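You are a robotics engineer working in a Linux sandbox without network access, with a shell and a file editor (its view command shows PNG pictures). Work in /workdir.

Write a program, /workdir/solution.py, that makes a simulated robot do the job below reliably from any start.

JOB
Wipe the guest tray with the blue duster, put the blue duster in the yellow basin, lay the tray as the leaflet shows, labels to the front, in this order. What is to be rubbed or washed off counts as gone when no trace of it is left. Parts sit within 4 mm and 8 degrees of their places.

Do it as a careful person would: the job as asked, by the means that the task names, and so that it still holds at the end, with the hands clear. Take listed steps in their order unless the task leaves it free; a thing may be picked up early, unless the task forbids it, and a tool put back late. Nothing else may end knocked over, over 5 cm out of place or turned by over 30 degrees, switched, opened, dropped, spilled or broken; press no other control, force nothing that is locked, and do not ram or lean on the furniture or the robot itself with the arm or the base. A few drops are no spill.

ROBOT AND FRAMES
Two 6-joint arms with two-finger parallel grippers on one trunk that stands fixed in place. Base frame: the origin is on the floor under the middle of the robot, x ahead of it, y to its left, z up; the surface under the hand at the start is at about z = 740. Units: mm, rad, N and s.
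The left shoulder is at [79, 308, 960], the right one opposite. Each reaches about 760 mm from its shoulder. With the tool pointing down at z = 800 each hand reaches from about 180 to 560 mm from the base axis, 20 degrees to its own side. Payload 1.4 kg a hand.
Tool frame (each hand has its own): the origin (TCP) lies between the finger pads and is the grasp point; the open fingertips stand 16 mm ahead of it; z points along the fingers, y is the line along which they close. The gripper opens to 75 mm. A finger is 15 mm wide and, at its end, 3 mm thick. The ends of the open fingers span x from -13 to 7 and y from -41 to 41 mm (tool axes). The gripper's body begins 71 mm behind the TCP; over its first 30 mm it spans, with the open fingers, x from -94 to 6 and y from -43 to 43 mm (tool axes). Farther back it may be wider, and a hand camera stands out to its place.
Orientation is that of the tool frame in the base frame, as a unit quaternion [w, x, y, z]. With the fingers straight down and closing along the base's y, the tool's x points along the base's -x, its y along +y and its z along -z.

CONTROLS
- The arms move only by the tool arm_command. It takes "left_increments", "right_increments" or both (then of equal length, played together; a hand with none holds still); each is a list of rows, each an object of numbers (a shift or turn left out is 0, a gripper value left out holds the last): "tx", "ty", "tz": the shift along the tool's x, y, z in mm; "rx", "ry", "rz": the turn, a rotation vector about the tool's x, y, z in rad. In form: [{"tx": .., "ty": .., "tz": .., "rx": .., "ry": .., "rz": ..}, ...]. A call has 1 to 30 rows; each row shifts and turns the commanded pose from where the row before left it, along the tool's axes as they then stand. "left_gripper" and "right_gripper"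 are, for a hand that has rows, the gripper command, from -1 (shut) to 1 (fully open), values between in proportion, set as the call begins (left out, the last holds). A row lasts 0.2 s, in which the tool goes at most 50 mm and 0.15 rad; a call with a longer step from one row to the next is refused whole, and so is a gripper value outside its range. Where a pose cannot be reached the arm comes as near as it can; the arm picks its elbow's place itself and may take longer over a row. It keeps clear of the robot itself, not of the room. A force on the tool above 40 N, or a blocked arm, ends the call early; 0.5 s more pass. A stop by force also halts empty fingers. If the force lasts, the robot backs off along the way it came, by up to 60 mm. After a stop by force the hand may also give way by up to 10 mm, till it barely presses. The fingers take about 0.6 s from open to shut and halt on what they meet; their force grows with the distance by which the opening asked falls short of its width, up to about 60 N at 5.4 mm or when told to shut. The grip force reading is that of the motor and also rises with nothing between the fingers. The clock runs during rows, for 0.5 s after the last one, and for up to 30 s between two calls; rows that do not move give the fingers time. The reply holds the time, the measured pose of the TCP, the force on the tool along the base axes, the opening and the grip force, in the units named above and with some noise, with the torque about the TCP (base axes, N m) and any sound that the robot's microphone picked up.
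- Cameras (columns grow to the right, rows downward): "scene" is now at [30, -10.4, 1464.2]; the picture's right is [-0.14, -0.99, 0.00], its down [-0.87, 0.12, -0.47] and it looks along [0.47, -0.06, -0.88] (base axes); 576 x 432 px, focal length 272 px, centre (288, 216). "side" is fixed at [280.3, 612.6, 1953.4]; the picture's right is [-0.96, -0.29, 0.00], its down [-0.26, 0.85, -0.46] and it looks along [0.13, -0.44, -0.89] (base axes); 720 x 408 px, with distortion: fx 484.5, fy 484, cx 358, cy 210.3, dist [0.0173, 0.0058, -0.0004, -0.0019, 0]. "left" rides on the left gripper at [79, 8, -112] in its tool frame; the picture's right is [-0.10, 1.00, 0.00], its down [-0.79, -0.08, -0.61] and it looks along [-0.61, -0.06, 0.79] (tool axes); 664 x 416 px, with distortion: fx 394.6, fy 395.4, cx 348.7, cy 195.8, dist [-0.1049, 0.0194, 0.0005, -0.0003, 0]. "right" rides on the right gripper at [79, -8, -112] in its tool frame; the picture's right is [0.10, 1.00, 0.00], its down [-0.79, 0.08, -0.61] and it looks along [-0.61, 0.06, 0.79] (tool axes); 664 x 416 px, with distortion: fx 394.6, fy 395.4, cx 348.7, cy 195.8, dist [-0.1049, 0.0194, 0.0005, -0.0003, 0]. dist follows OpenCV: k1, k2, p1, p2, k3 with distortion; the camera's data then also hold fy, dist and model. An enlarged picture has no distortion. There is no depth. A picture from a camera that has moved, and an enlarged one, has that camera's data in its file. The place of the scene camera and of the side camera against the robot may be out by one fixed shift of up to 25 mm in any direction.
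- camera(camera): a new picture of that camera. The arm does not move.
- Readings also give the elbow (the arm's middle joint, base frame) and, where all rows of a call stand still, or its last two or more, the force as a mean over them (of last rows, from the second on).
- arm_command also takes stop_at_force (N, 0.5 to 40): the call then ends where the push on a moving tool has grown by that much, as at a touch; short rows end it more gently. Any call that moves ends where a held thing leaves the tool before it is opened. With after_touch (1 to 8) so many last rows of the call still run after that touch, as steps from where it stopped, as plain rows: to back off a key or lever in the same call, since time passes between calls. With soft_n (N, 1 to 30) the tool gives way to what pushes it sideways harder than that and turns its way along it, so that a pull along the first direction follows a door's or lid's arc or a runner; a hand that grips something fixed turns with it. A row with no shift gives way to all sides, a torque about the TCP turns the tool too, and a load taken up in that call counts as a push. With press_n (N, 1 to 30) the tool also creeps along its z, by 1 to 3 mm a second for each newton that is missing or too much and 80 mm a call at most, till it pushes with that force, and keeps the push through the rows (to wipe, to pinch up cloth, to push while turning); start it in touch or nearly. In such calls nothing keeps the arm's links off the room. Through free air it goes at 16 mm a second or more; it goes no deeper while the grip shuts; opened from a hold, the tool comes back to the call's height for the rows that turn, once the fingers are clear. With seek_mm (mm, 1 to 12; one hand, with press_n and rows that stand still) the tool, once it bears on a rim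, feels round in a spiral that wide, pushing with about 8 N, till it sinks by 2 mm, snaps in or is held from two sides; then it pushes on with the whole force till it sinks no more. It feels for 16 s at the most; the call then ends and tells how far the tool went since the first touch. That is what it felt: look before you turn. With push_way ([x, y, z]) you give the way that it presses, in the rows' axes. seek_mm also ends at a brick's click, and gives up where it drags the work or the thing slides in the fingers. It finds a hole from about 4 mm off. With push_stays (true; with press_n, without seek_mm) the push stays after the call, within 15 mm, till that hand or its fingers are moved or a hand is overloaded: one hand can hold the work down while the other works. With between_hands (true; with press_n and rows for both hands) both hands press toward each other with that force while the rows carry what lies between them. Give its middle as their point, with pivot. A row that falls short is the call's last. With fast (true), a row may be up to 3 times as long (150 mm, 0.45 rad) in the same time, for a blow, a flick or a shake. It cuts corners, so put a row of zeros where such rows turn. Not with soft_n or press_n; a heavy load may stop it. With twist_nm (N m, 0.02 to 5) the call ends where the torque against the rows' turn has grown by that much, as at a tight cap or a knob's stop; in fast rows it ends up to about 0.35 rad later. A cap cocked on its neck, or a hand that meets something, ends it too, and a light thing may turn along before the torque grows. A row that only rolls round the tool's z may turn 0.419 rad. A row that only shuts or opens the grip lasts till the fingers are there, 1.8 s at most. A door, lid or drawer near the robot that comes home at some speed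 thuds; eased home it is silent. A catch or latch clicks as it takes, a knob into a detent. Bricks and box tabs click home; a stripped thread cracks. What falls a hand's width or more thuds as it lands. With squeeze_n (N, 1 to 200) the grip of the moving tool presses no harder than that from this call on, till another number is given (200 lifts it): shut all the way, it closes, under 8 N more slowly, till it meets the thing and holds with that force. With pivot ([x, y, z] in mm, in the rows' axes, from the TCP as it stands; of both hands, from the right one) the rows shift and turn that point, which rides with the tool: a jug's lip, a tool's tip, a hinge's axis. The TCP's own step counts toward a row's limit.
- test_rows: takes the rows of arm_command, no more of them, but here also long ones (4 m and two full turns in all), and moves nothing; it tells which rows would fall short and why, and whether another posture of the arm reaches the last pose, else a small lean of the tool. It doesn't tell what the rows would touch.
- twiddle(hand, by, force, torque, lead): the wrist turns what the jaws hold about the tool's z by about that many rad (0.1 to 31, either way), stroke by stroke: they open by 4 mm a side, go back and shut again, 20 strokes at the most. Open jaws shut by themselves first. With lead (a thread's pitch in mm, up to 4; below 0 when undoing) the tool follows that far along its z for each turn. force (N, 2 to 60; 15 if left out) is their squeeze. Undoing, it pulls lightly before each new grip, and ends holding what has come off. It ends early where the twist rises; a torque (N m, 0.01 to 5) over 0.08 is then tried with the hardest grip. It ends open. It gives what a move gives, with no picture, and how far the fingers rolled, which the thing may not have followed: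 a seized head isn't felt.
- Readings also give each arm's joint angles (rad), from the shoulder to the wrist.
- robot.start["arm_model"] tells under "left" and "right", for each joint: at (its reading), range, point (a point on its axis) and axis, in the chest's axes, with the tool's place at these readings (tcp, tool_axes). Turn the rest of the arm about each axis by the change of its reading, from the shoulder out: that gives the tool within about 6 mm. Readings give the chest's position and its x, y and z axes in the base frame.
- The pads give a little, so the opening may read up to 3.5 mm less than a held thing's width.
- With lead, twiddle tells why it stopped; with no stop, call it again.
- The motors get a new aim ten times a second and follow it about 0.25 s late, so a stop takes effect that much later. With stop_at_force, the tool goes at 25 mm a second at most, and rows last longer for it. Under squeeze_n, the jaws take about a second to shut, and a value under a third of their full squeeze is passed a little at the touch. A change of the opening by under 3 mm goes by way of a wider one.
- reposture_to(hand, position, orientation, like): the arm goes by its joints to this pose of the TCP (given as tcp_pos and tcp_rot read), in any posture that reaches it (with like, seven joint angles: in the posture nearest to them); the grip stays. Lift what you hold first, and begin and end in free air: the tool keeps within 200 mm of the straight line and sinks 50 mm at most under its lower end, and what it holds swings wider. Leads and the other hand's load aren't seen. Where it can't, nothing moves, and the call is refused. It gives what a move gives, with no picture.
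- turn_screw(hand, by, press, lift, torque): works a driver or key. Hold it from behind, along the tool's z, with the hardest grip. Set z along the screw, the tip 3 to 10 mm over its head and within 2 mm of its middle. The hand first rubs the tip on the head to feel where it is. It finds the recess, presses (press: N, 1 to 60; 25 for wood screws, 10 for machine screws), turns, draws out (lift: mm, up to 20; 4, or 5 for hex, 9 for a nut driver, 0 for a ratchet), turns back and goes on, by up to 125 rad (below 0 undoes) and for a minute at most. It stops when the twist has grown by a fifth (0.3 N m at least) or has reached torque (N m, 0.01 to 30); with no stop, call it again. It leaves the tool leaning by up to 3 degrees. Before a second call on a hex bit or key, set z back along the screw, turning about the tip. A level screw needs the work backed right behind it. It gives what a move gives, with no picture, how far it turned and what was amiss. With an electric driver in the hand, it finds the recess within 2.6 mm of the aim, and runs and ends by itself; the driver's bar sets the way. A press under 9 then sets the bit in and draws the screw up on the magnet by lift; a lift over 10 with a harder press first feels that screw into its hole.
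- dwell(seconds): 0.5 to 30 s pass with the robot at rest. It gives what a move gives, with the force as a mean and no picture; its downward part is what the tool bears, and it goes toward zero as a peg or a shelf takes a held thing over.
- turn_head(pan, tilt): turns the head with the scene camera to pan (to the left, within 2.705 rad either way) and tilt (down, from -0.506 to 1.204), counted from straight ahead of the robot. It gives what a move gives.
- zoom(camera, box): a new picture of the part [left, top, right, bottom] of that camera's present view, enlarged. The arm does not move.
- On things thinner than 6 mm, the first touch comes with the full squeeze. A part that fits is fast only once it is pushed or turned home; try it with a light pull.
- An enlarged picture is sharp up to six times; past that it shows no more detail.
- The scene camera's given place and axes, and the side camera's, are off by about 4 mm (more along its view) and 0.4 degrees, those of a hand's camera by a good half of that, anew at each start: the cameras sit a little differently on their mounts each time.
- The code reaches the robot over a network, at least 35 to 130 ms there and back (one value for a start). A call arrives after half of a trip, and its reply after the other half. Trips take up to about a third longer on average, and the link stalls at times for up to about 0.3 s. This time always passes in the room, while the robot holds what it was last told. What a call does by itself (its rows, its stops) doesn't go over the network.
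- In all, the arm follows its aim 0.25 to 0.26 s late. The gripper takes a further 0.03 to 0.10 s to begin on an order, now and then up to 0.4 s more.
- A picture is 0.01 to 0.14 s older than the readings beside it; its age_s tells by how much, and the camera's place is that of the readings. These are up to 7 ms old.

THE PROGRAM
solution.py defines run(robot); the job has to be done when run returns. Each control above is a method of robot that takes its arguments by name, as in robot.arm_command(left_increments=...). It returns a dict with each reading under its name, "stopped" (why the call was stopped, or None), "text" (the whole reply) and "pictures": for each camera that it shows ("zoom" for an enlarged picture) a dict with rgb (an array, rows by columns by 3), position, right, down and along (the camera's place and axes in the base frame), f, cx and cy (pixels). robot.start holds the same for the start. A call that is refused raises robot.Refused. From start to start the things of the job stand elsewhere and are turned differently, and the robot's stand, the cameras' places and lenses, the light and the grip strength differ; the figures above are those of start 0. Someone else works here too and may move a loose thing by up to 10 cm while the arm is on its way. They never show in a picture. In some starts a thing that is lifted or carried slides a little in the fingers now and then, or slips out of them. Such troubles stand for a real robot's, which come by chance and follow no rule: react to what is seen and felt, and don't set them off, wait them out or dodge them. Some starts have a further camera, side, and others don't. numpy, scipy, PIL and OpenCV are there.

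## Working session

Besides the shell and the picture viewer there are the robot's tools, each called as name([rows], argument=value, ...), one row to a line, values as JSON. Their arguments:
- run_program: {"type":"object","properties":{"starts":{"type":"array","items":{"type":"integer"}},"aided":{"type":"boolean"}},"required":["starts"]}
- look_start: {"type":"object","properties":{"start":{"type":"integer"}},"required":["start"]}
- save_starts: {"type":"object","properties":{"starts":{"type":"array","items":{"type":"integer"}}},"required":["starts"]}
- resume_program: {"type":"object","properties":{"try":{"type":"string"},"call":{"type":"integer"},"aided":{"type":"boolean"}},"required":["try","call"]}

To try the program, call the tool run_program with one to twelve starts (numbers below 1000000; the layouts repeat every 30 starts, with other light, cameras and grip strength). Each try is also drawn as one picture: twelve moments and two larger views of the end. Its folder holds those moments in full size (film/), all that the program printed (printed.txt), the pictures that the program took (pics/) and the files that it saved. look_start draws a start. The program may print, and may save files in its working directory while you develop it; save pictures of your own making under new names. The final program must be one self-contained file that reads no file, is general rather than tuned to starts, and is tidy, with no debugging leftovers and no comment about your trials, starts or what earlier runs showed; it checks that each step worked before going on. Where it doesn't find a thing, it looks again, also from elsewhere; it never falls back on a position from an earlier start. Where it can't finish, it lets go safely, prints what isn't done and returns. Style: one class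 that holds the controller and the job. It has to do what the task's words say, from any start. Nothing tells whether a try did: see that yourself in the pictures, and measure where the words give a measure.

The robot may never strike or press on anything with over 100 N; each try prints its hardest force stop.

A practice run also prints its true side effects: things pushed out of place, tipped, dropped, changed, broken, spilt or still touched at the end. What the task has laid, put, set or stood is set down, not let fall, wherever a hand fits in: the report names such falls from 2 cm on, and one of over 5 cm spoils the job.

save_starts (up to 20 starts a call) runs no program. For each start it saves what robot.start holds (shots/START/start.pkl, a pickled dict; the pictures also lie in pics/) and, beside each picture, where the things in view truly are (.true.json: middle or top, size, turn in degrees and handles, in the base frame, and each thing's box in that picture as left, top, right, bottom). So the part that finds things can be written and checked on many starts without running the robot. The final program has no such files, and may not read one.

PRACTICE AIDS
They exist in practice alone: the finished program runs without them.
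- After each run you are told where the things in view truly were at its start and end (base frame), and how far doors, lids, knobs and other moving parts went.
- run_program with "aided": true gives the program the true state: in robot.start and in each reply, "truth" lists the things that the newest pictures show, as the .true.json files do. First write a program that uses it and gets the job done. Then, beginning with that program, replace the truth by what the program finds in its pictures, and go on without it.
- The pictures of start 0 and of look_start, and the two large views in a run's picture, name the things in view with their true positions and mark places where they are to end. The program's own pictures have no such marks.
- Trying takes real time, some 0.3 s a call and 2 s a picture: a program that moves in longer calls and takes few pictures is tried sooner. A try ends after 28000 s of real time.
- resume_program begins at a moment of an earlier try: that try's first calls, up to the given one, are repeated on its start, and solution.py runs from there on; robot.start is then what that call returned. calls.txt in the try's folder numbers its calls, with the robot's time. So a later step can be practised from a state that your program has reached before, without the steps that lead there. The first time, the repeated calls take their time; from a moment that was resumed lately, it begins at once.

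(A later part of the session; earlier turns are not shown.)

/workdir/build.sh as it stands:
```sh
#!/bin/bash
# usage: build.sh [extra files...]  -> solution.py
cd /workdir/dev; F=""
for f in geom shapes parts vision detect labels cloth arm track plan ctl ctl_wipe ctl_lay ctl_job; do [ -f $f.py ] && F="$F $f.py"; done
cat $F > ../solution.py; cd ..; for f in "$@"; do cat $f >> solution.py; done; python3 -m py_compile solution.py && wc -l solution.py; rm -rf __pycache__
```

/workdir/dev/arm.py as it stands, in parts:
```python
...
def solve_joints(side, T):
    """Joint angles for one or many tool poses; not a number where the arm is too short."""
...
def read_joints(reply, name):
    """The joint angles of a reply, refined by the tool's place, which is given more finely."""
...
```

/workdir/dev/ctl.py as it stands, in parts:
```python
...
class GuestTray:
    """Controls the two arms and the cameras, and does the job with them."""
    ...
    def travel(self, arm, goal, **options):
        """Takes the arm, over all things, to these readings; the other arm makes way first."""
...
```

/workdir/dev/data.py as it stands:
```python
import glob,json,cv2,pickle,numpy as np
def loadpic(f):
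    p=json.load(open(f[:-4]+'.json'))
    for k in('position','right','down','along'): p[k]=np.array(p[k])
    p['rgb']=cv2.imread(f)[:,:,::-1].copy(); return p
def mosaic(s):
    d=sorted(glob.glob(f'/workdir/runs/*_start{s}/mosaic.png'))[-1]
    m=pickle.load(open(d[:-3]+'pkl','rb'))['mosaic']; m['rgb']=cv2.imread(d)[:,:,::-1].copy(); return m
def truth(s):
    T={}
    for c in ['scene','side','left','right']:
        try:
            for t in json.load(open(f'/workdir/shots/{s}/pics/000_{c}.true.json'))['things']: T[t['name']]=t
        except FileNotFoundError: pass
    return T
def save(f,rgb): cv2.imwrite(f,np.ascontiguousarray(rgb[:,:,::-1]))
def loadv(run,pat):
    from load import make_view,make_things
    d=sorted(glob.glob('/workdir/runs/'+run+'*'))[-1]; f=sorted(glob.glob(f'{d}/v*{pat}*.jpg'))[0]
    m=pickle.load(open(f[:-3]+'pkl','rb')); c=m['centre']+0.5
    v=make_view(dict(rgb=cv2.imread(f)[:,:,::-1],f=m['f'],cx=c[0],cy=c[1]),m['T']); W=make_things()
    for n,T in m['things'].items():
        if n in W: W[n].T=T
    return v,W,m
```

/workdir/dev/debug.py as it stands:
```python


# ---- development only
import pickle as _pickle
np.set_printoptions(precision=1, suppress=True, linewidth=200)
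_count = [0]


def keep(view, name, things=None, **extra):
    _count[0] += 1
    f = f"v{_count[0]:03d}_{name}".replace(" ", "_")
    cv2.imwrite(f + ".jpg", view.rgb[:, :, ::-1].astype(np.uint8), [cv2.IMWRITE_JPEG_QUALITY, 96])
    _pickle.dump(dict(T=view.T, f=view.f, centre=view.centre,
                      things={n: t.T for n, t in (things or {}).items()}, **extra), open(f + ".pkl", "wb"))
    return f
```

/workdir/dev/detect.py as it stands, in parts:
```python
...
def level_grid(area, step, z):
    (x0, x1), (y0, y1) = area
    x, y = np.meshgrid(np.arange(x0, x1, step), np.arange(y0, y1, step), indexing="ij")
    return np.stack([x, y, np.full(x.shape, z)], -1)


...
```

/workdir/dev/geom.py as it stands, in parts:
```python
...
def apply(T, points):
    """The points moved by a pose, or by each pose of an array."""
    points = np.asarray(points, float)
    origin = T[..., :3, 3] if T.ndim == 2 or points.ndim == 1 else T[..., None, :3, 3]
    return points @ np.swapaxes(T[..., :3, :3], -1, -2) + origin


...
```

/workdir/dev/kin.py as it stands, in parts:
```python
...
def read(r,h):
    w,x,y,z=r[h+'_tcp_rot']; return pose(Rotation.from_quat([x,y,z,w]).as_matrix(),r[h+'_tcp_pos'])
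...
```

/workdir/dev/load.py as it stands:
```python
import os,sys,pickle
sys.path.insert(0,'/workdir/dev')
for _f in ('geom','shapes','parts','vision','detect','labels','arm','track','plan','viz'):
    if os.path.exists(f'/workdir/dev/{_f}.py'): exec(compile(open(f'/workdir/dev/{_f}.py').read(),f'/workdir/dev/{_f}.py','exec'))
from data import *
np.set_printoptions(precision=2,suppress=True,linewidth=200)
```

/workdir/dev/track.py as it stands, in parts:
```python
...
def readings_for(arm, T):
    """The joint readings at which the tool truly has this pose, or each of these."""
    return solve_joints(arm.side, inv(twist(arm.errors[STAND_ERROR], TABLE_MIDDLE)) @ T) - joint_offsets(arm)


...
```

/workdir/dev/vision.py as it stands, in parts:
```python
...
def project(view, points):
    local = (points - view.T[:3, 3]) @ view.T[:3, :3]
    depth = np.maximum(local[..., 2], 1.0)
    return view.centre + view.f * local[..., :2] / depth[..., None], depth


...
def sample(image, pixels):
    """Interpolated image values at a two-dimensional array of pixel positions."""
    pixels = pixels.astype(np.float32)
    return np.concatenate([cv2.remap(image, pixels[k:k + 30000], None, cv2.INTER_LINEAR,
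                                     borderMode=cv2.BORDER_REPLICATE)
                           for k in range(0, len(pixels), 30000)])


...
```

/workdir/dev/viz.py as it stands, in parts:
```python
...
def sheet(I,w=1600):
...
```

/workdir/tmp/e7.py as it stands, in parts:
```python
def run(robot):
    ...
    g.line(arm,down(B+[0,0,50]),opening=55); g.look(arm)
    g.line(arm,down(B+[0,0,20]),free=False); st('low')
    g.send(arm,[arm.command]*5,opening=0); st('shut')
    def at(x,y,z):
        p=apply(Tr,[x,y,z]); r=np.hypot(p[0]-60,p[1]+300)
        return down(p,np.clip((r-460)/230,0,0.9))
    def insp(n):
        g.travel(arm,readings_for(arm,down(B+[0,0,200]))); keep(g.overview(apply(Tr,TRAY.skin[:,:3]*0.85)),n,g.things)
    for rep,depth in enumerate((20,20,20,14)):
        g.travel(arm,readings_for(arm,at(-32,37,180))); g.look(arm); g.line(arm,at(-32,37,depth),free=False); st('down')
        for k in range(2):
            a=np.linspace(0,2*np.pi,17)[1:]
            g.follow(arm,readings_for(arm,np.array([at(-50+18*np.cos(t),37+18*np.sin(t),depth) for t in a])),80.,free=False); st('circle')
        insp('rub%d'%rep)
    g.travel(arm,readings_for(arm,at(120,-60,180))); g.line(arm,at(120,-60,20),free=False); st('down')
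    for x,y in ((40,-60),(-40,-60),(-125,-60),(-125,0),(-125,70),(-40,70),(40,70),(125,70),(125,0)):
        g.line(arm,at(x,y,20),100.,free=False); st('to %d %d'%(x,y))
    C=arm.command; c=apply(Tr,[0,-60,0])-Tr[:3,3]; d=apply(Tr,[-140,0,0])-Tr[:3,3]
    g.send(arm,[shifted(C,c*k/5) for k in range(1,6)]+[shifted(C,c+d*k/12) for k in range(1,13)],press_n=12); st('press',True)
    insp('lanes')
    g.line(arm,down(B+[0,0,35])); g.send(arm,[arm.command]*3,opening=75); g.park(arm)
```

run_program(starts=[9])

```text
start 9: the program ran to its end; ended at 164 s after 82 calls; force stops 0; side effects: none; picture: runs/016_start9/film.png
truly, at the start (base frame, mm): blue duster middle [297.0, -347.0, 750.0]; guest tray middle [327.0, -4.0, 750.0], turned -88.0 degrees; basin top [297.0, -347.0, 744.0], turned -87.0 degrees; teak bottle stand middle [243.0, 292.0, 752.0], turned -86.0 degrees; shampoo miniature middle [289.0, 560.0, 787.0], turned 168.0 degrees; conditioner miniature middle [456.0, 463.0, 787.0], turned 14.0 degrees; shower gel miniature middle [316.0, 369.0, 787.0], turned 179.0 degrees; body lotion miniature middle [384.0, 246.0, 787.0], turned -171.0 degrees; teak carton rack middle [457.0, 297.0, 755.0], turned 90.0 degrees; dental kit carton middle [654.0, 407.0, 790.0], turned 52.0 degrees; vanity kit carton middle [538.0, 386.0, 777.0], turned 74.0 degrees; shower cap carton middle [371.0, 427.0, 777.0], turned -174.0 degrees; grey soap dish middle [655.0, 307.0, 749.0], turned -138.0 degrees; wrapped guest soap middle [540.0, 222.0, 751.0], turned 129.0 degrees; teak coaster middle [558.0, 23.0, 748.0], turned 104.0 degrees; tooth glass middle [555.0, -125.0, 783.0], turned 73.0 degrees
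truly, at the end (base frame, mm): blue duster middle [301.0, -345.0, 752.0]; guest tray middle [347.0, -33.0, 750.0], turned -94.0 degrees; basin top [297.0, -347.0, 744.0], turned -87.0 degrees; teak bottle stand middle [243.0, 292.0, 752.0], turned -86.0 degrees; shampoo miniature middle [289.0, 560.0, 787.0], turned 168.0 degrees; conditioner miniature middle [456.0, 463.0, 787.0], turned 14.0 degrees; shower gel miniature middle [316.0, 369.0, 787.0], turned 179.0 degrees; body lotion miniature middle [384.0, 246.0, 787.0], turned -171.0 degrees; teak carton rack middle [457.0, 297.0, 755.0], turned 90.0 degrees; dental kit carton middle [654.0, 407.0, 790.0], turned 52.0 degrees; vanity kit carton middle [538.0, 386.0, 777.0], turned 74.0 degrees; shower cap carton middle [371.0, 427.0, 777.0], turned -174.0 degrees; grey soap dish middle [655.0, 307.0, 749.0], turned -138.0 degrees; wrapped guest soap middle [540.0, 222.0, 751.0], turned 129.0 degrees; teak coaster middle [558.0, 23.0, 748.0], turned 104.0 degrees; tooth glass middle [555.0, -125.0, 783.0], turned 73.0 degrees
low t 36.7 tcp [341.5 -37.8  25.9] gap 55.2 F [-0.2, -0.2, 8.7] None 
shut t 39.3 tcp [341.3 -38.3  26.1] gap 10.2 F [0.6, 0.0, 12.0] None 
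down t 48.5 tcp [22.3 66.4 27.3] gap 9.3 F [1.1, 0.4, 2.6] None 
circle t 52.3 tcp [21.5 67.8 27.8] gap 9.3 F [-2.6, -0.8, 1.9] None 
circle t 55.9 tcp [21.2 68.3 27.4] gap 9.3 F [-1.3, 0.2, 1.8] None 
down t 67.7 tcp [20.5 65.6 27.2] gap 9.0 F [-0.4, -2.6, 3.5] None 
circle t 71.5 tcp [16.7 63.  27.3] gap 9.0 F [-3.0, -0.6, 1.2] None 
circle t 75.1 tcp [18.5 65.4 27.1] gap 9.0 F [-2.6, 0.2, 3.3] None 
down t 87.1 tcp [16.7 62.5 27. ] gap 9.2 F [-0.1, -1.9, 6.0] None 
circle t 90.7 tcp [12.1 64.2 27.1] gap 9.2 F [-2.0, 0.4, 3.2] None 
circle t 94.2 tcp [13.8 65.7 27.1] gap 9.2 F [-3.6, -0.4, 3.9] None 
down t 106.7 tcp [17.5 61.8 26.1] gap 8.9 F [0.6, -1.1, 8.0] None 
circle t 110.3 tcp [ 4.  63.9 26.2] gap 8.9 F [-2.5, -0.2, 6.2] None 
circle t 113.9 tcp [ 7.2 67.1 26.4] gap 8.9 F [-1.3, 0.0, 6.1] None 
down t 125.0 tcp [146.4 -48.   26.5] gap 8.8 F [0.8, 2.3, 9.5] None 
to 40 -60 t 127.0 tcp [ 83.8 -47.5  26.9] gap 8.8 F [-1.4, -3.4, 7.4] None 
to -40 -60 t 129.2 tcp [  0.7 -39.1  26.9] gap 8.8 F [-0.8, -2.9, 6.6] None 
to -125 -60 t 131.9 tcp [-82.5 -30.1  27.6] gap 8.8 F [-1.7, -3.4, 5.2] None 
to -125 0 t 133.5 tcp [-78.   11.4  26.9] gap 8.8 F [-3.8, -2.1, 9.6] None 
to -125 70 t 135.6 tcp [-77.2  95.3  28. ] gap 8.9 F [-5.7, -3.4, 6.2] None 
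to -40 70 t 137.6 tcp [-3.4 99.9 27.3] gap 8.8 F [-0.9, -0.8, 2.7] None 
to 40 70 t 139.4 tcp [75.9 95.7 27.6] gap 8.8 F [1.7, 2.5, 4.6] None 
to 125 70 t 140.9 tcp [160.4  86.6  27. ] gap 8.8 F [2.3, 1.4, 4.6] None 
to 125 0 t 142.9 tcp [161.2  22.   27. ] gap 8.8 F [2.1, -1.4, 5.6] None 
press t 146.9 tcp [ 29.  -33.9  26.5] gap 8.8 F [-1.1, -3.7, 10.1] None clock: 146.9
left_tcp_pos: [-157.5, 518.2, 949.6]
left_tcp_rot: [-0.005, 0.926, -0.379, 0.001]
left_force: [0.8, -0.8, -0.6]
left_moment: [-0.02, -0.04, -0.01]
left_finger_gap: 75.0
left_grasp_force: 0.1
left_joint angles: [-2.361, 0.309, 0.0, 1.588, 1.243, 1.56, 0.003]
left_elbow: [-11.6, 367.1, 12
```

```bash
cd /workdir; sed -n '19,50p' runs/016_start9/calls.txt | tr '\n' ';'; ls runs/016_start9/ runs/016_start9/film runs/016_start9/pics | tr '\n' ' ' | cut -c1-900
```

```text
19 20.5 s arm_command;20 25.3 s arm_command;21 25.3 s zoom;22 28.9 s arm_command;23 29.0 s zoom;24 32.9 s arm_command;25 32.9 s zoom;26 35.4 s arm_command;27 35.5 s zoom;28 36.7 s arm_command;29 39.3 s arm_command;30 41.4 s arm_command;31 45.2 s arm_command;32 45.2 s zoom;33 48.5 s arm_command;34 52.3 s arm_command;35 55.9 s arm_command;36 57.9 s arm_command;37 60.6 s arm_command;38 60.7 s zoom;39 64.5 s arm_command;40 64.6 s zoom;41 67.7 s arm_command;42 71.5 s arm_command;43 75.1 s arm_command;44 77.0 s arm_command;45 80.0 s arm_command;46 80.1 s zoom;47 83.9 s arm_command;48 84.0 s zoom;49 87.1 s arm_command;50 90.7 s arm_command;runs/016_start9/: calls.txt film film.png pics printed.txt solution.py v001_survey.jpg v001_survey.pkl v002_rub0.jpg v002_rub0.pkl v003_rub1.jpg v003_rub1.pkl v004_rub2.jpg v004_rub2.pkl v005_rub3.jpg v005_rub3.pkl v006_lanes.jpg v006_lanes.pkl  runs/016_start9/film: 00_0s.png 01_12s.png 02_21s.png 03_41s.png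 04_56s.png 05_72s.png 06_84s.png 07_96s.png 08_110s.png 09_136s.png 10_152s.png 11_164s.png  runs/016_start9/pics: 000_left.json 000_left.png 000_right.json 000_right.png 000_scene.json 000_scene.png 000_side.json 000_side.png 008_scene.json 008_scene.png 009_zoom.json 009_zoom.png 010_zoom.json 010_zoom.png 011_zoom.json 011_zoom.png 012_zoom.json 012_zoom.png 013_zoom.json 013_zoom.png 014_zoom.json 014_zoom.png 015_zoom.json 015_zoom.png 016_zoom.json 016_zoom.png 017_zoom.json 017_zoom.png 018_zoom.json 018_zoom.png 019_zoom.json 019_zoom.png 020_zoom.json 020_zoom.png 024_zoom.
```

View /workdir/runs/016_start9/film.png

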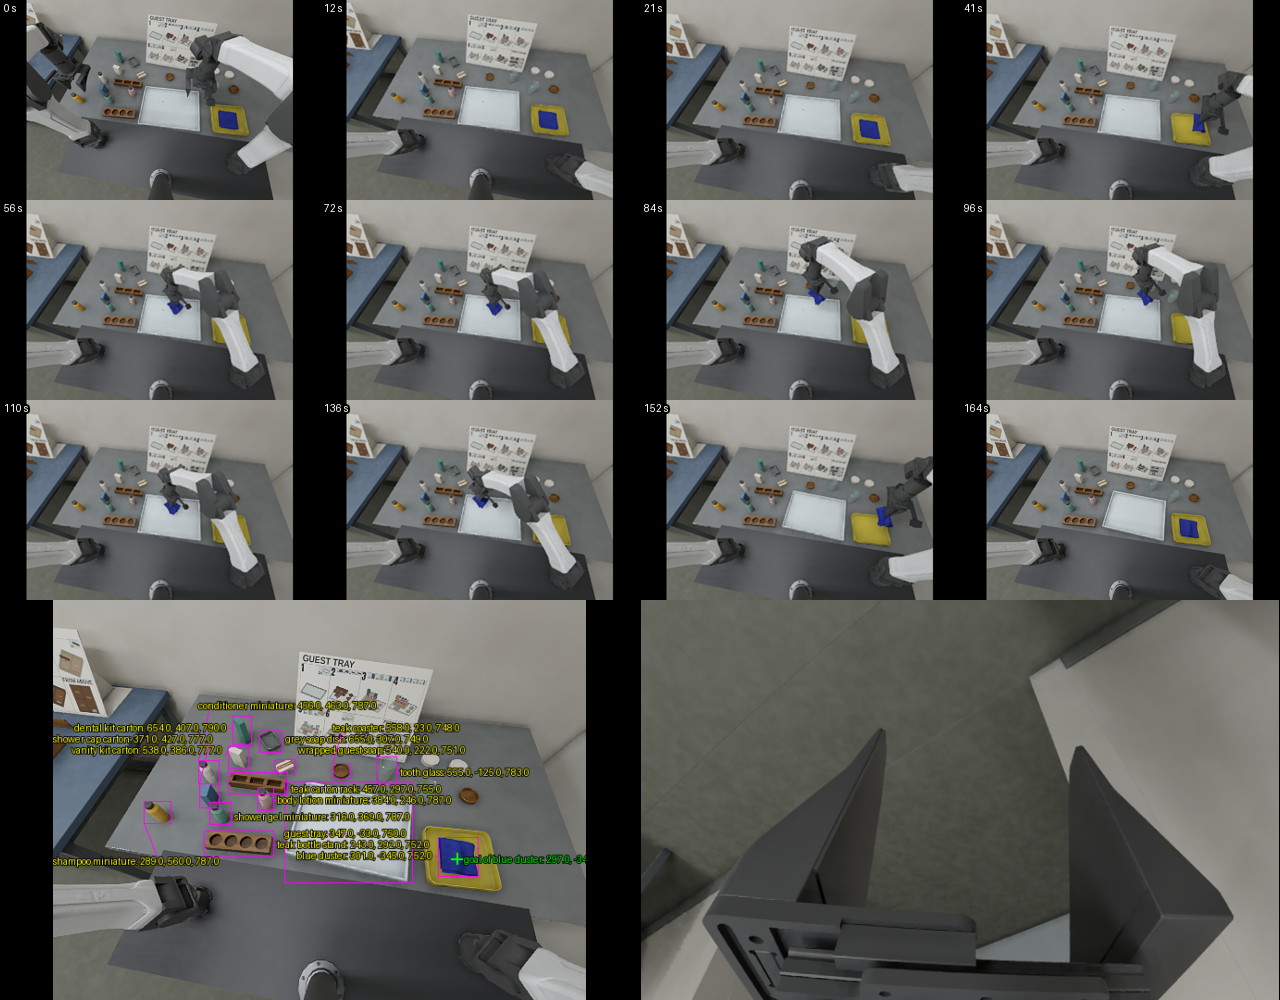

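```bash
cd /workdir; cat >> dev/debug.py <<'E'


_trace = open("trace.txt", "w", buffering=1)


def log(*words):
    print(*words, file=_trace)


class Traced:
    """Logs every call."""
    def __init__(self, robot, job):
        self._robot, self._job, self.start, self.Refused, self.n, self.clock = robot, job, robot.start, robot.Refused, 0, 0

    def __getattr__(self, name):
        def call(**kw):
            r = getattr(self._robot, name)(**kw)
            self.n += 1
            if "clock" in r:
                self.last, self.clock = r, r["clock"]
            if name in ("arm_command", "reposture_to"):
                arm = [a for a in self._job.arms if a.name + "_increments" in kw or kw.get("hand") == a.name][0]
                q = read_joints(r, arm.name)
                extra = [l for l in r["text"].split("\n") if not l.startswith(("left_", "right_", "clock", "chest", "head"))]
                opts = {k: (len(v) if k.endswith("ments") else round(v, 2) if isinstance(v, float) else v) for k, v in kw.items() if k not in ("position", "orientation")}
                log(f"  #{self.n} {r['clock']:.1f}", name[:3], *[f"{k[:7]}={v}" for k, v in opts.items()], "tcp", np.array(r[arm.name + "_tcp_pos"]).round(),
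                    "lag", ((solve_joints(arm.side, arm.command) - q) * 1000).round(), "F", r[arm.name + "_force"], "gap", r[arm.name + "_finger_gap"], r["stopped"] or "", *extra)
            return r
        return call


_init = GuestTray.__init__


def _traced_init(self, robot):
    _init(self, Traced(robot, self))


GuestTray.__init__ = _traced_init
E
sed -i 's/for rep,depth in enumerate((20,20,20,14)):/for rep,depth in enumerate((20,)):/' tmp/e7.py
python3 - <<'E'
s=open('/workdir/tmp/e7.py').read()
s=s[:s.index("    g.travel(arm,readings_for(arm,at(120,-60,180)))")]
open('/workdir/tmp/e8.py','w').write(s)
E
./build.sh dev/debug.py tmp/e8.py; cat > tmp/t.py <<'E'
from load import *
I=[]
for p in ('rub0','rub1','rub2','rub3','lanes'):
    v,W,m=loadv('016',p)
    t=W['tray'].T
    g=level_grid(((-135,135),(-185,185)),0.7,4)[:,:,[1,0,2]][::-1]
    px=project(v,apply(t,g.reshape(-1,3)).reshape(g.shape))[0]
    im=sample(v.rgb,px); m=np.median(im.reshape(-1,3),0)
    I.append(np.clip((im/m-0.6)*2*220,0,255).astype('u1'))
save('/workdir/tmp/a.png',sheet(I))
E
./py ../tmp/t.py
```

```text
1456 solution.py
```

run_program(starts=[9])

```text
start 9: the program ran to its end; ended at 61 s after 38 calls; force stops 0; side effects: gt cloth is still touched; picture: runs/017_start9/film.png
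truly, at the start (base frame, mm): blue duster middle [297.0, -347.0, 750.0]; guest tray middle [327.0, -4.0, 750.0], turned -88.0 degrees; basin top [297.0, -347.0, 744.0], turned -87.0 degrees; teak bottle stand middle [243.0, 292.0, 752.0], turned -86.0 degrees; shampoo miniature middle [289.0, 560.0, 787.0], turned 168.0 degrees; conditioner miniature middle [456.0, 463.0, 787.0], turned 14.0 degrees; shower gel miniature middle [316.0, 369.0, 787.0], turned 179.0 degrees; body lotion miniature middle [384.0, 246.0, 787.0], turned -171.0 degrees; teak carton rack middle [457.0, 297.0, 755.0], turned 90.0 degrees; dental kit carton middle [654.0, 407.0, 790.0], turned 52.0 degrees; vanity kit carton middle [538.0, 386.0, 777.0], turned 74.0 degrees; shower cap carton middle [371.0, 427.0, 777.0], turned -174.0 degrees; grey soap dish middle [655.0, 307.0, 749.0], turned -138.0 degrees; wrapped guest soap middle [540.0, 222.0, 751.0], turned 129.0 degrees; teak coaster middle [558.0, 23.0, 748.0], turned 104.0 degrees; tooth glass middle [555.0, -125.0, 783.0], turned 73.0 degrees
truly, at the end (base frame, mm): blue duster middle [277.0, -389.0, 921.0]; guest tray middle [327.0, -4.0, 750.0], turned -88.0 degrees; basin top [297.0, -347.0, 744.0], turned -87.0 degrees; teak bottle stand middle [243.0, 292.0, 752.0], turned -86.0 degrees; shampoo miniature middle [289.0, 560.0, 787.0], turned 168.0 degrees; conditioner miniature middle [456.0, 463.0, 787.0], turned 14.0 degrees; shower gel miniature middle [316.0, 369.0, 787.0], turned 179.0 degrees; body lotion miniature middle [384.0, 246.0, 787.0], turned -171.0 degrees; teak carton rack middle [457.0, 297.0, 755.0], turned 90.0 degrees; dental kit carton middle [654.0, 407.0, 790.0], turned 52.0 degrees; vanity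 kit carton middle [538.0, 386.0, 777.0], turned 74.0 degrees; shower cap carton middle [371.0, 427.0, 777.0], turned -174.0 degrees; grey soap dish middle [655.0, 307.0, 749.0], turned -138.0 degrees; wrapped guest soap middle [540.0, 222.0, 751.0], turned 129.0 degrees; teak coaster middle [558.0, 23.0, 748.0], turned 104.0 degrees; tooth glass middle [555.0, -125.0, 783.0], turned 73.0 degrees
low t 37.2 tcp [342.1 -39.1  25.9] gap 55.2 F [-1.0, -0.1, 9.0] None 
shut t 39.7 tcp [341.8 -39.7  26.5] gap 9.7 F [0.0, 0.4, 12.7] None 
down t 48.7 tcp [24.8 65.6 27.7] gap 9.5 F [0.0, -0.4, 3.4] None 
circle t 52.5 tcp [20.  66.3 28.2] gap 9.5 F [-2.0, -1.1, 1.4] None 
circle t 56.2 tcp [22.1 68.3 27.3] gap 9.5 F [-1.7, 0.1, 2.9] None
```

```bash
cd /workdir; cat runs/017_start9/trace.txt
```

```text
  #1 0.8 rep hand=left tcp [269. 456. 954.] lag [ 0.  0. -0. -0. -0.  0.] F [0.0, 0.2, -0.2] gap 75.0 
  #2 5.6 arm left_in=21 tcp [-155.  516.  950.] lag [ -0.  13.  -6. -14.   2.  -2.] F [0.4, -0.4, -0.3] gap 75.0  left joints allow a turn about the tool's z of: [2.094, -2.094]
  #3 6.3 rep hand=right tcp [ 313. -114.  956.] lag [ 1.  0. -0. -0.  0. -0.] F [-0.4, -0.2, -0.6] gap 74.8 
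  #4 12.1 arm right_i=26 tcp [-152. -516.  949.] lag [-14.  21. -20. -10.   2.  -2.] F [1.2, 0.9, 0.1] gap 74.8  right joints allow a turn about the tool's z of: [2.094, -2.094]
  #19 20.5 arm right_i=10 tcp [ 118. -495. 1014.] lag [  4. -12.  14.   7.  -2.  -1.] F [0.0, -1.3, 0.0] gap 74.8  right joints allow a turn about the tool's z of: [2.094, -2.269]
  #20 25.4 arm right_i=21 tcp [271. -68. 938.] lag [  4.  11. -10. -13.   7.   5.] F [-0.5, -0.4, -0.4] gap 74.8  right joints allow a turn about the tool's z of: [1.222, -2.967]
  #22 29.1 arm right_i=14 tcp [ 271. -107.  919.] lag [  6. -14.   8.  -6.   3.  -8.] F [1.8, 1.6, 1.2] gap 74.8  right joints allow a turn about the tool's z of: [2.618, -1.745]
  #24 33.1 arm right_i=16 tcp [ 294. -343.  887.] lag [ -7.  12. -11.  10.  -9.   6.] F [0.1, 1.0, -0.7] gap 74.8  right joints allow a turn about the tool's z of: [2.094, -2.269]
  #26 35.6 arm right_g=0.47 right_i=9 tcp [ 297. -344.  789.] lag [ 6. 10.  8. -8. 11.  2.] F [-0.6, 0.2, -0.1] gap 55.2  right joints allow a turn about the tool's z of: [2.094, -2.269]
  #28 37.2 arm right_i=4 tcp [ 298. -345.  766.] lag [ -0.  28.  16. -38.   7.   4.] F [-1.0, -0.1, 9.0] gap 55.2  right joints allow a turn about the tool's z of: [2.094, -2.269]
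  #29 39.7 arm right_g=-1.0 right_i=5 tcp [ 297. -345.  766.] lag [  1.  30.  16. -41.  11.   1.] F [0.0, 0.4, 12.7] gap 9.7  right joints allow a turn about the tool's z of: [2.094, -2.269]
  #30 41.7 arm right_i=7 tcp [ 297. -344.  884.] lag [ -1. -16. -16.  15.   2.  -3.] F [-0.1, -0.2, -0.4] gap 9.6  right joints allow a turn about the tool's z of: [2.094, -2.269]
  #31 45.3 arm right_i=17 tcp [394. -25. 923.] lag [ 149.  167. -291.  139.   -2.  -23.] F [-2.7, -1.7, -1.0] gap 9.5  right hand out of reach, approached as far as the arm can: row 15 (row 15: joint 4 at its end (1 is at the shoulder); short by 20.0 mm and 0.035 rad) right joints allow a turn about the tool's z of: [2.094, -2.094]
  #33 48.7 arm right_i=13 tcp [391. -27. 770.] lag [ 147.   94. -122.   35.    5.  -26.] F [0.0, -0.4, 3.4] gap 9.5  right joints allow a turn about the tool's z of: [2.094, -2.094]
  #34 52.5 arm right_i=16 tcp [391. -22. 770.] lag [ 131.   92. -126.   54.    5.  -23.] F [-2.0, -1.1, 1.4] gap 9.5  right joints allow a turn about the tool's z of: [2.094, -2.094]
  #35 56.2 arm right_i=16 tcp [394. -26. 769.] lag [ 133.   93. -132.   61.    7.  -19.] F [-1.7, 0.1, 2.9] gap 9.5  right joints allow a turn about the tool's z of: [2.094, -2.094]
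  #36 58.2 arm right_i=7 tcp [414. -83. 889.] lag [ 139.   73. -165.   70.    2.   14.] F [0.0, -0.1, -1.2] gap 9.5  right joints allow a turn about the tool's z of: [2.094, -2.094]
  #37 61.0 arm right_i=11 tcp [ 279. -385.  944.] lag [166.  21. -27.  -4.  -0.  49.] F [1.7, -0.1, 0.0] gap 9.4  right joints allow a turn about the tool's z of: [2.094, -2.094]
```

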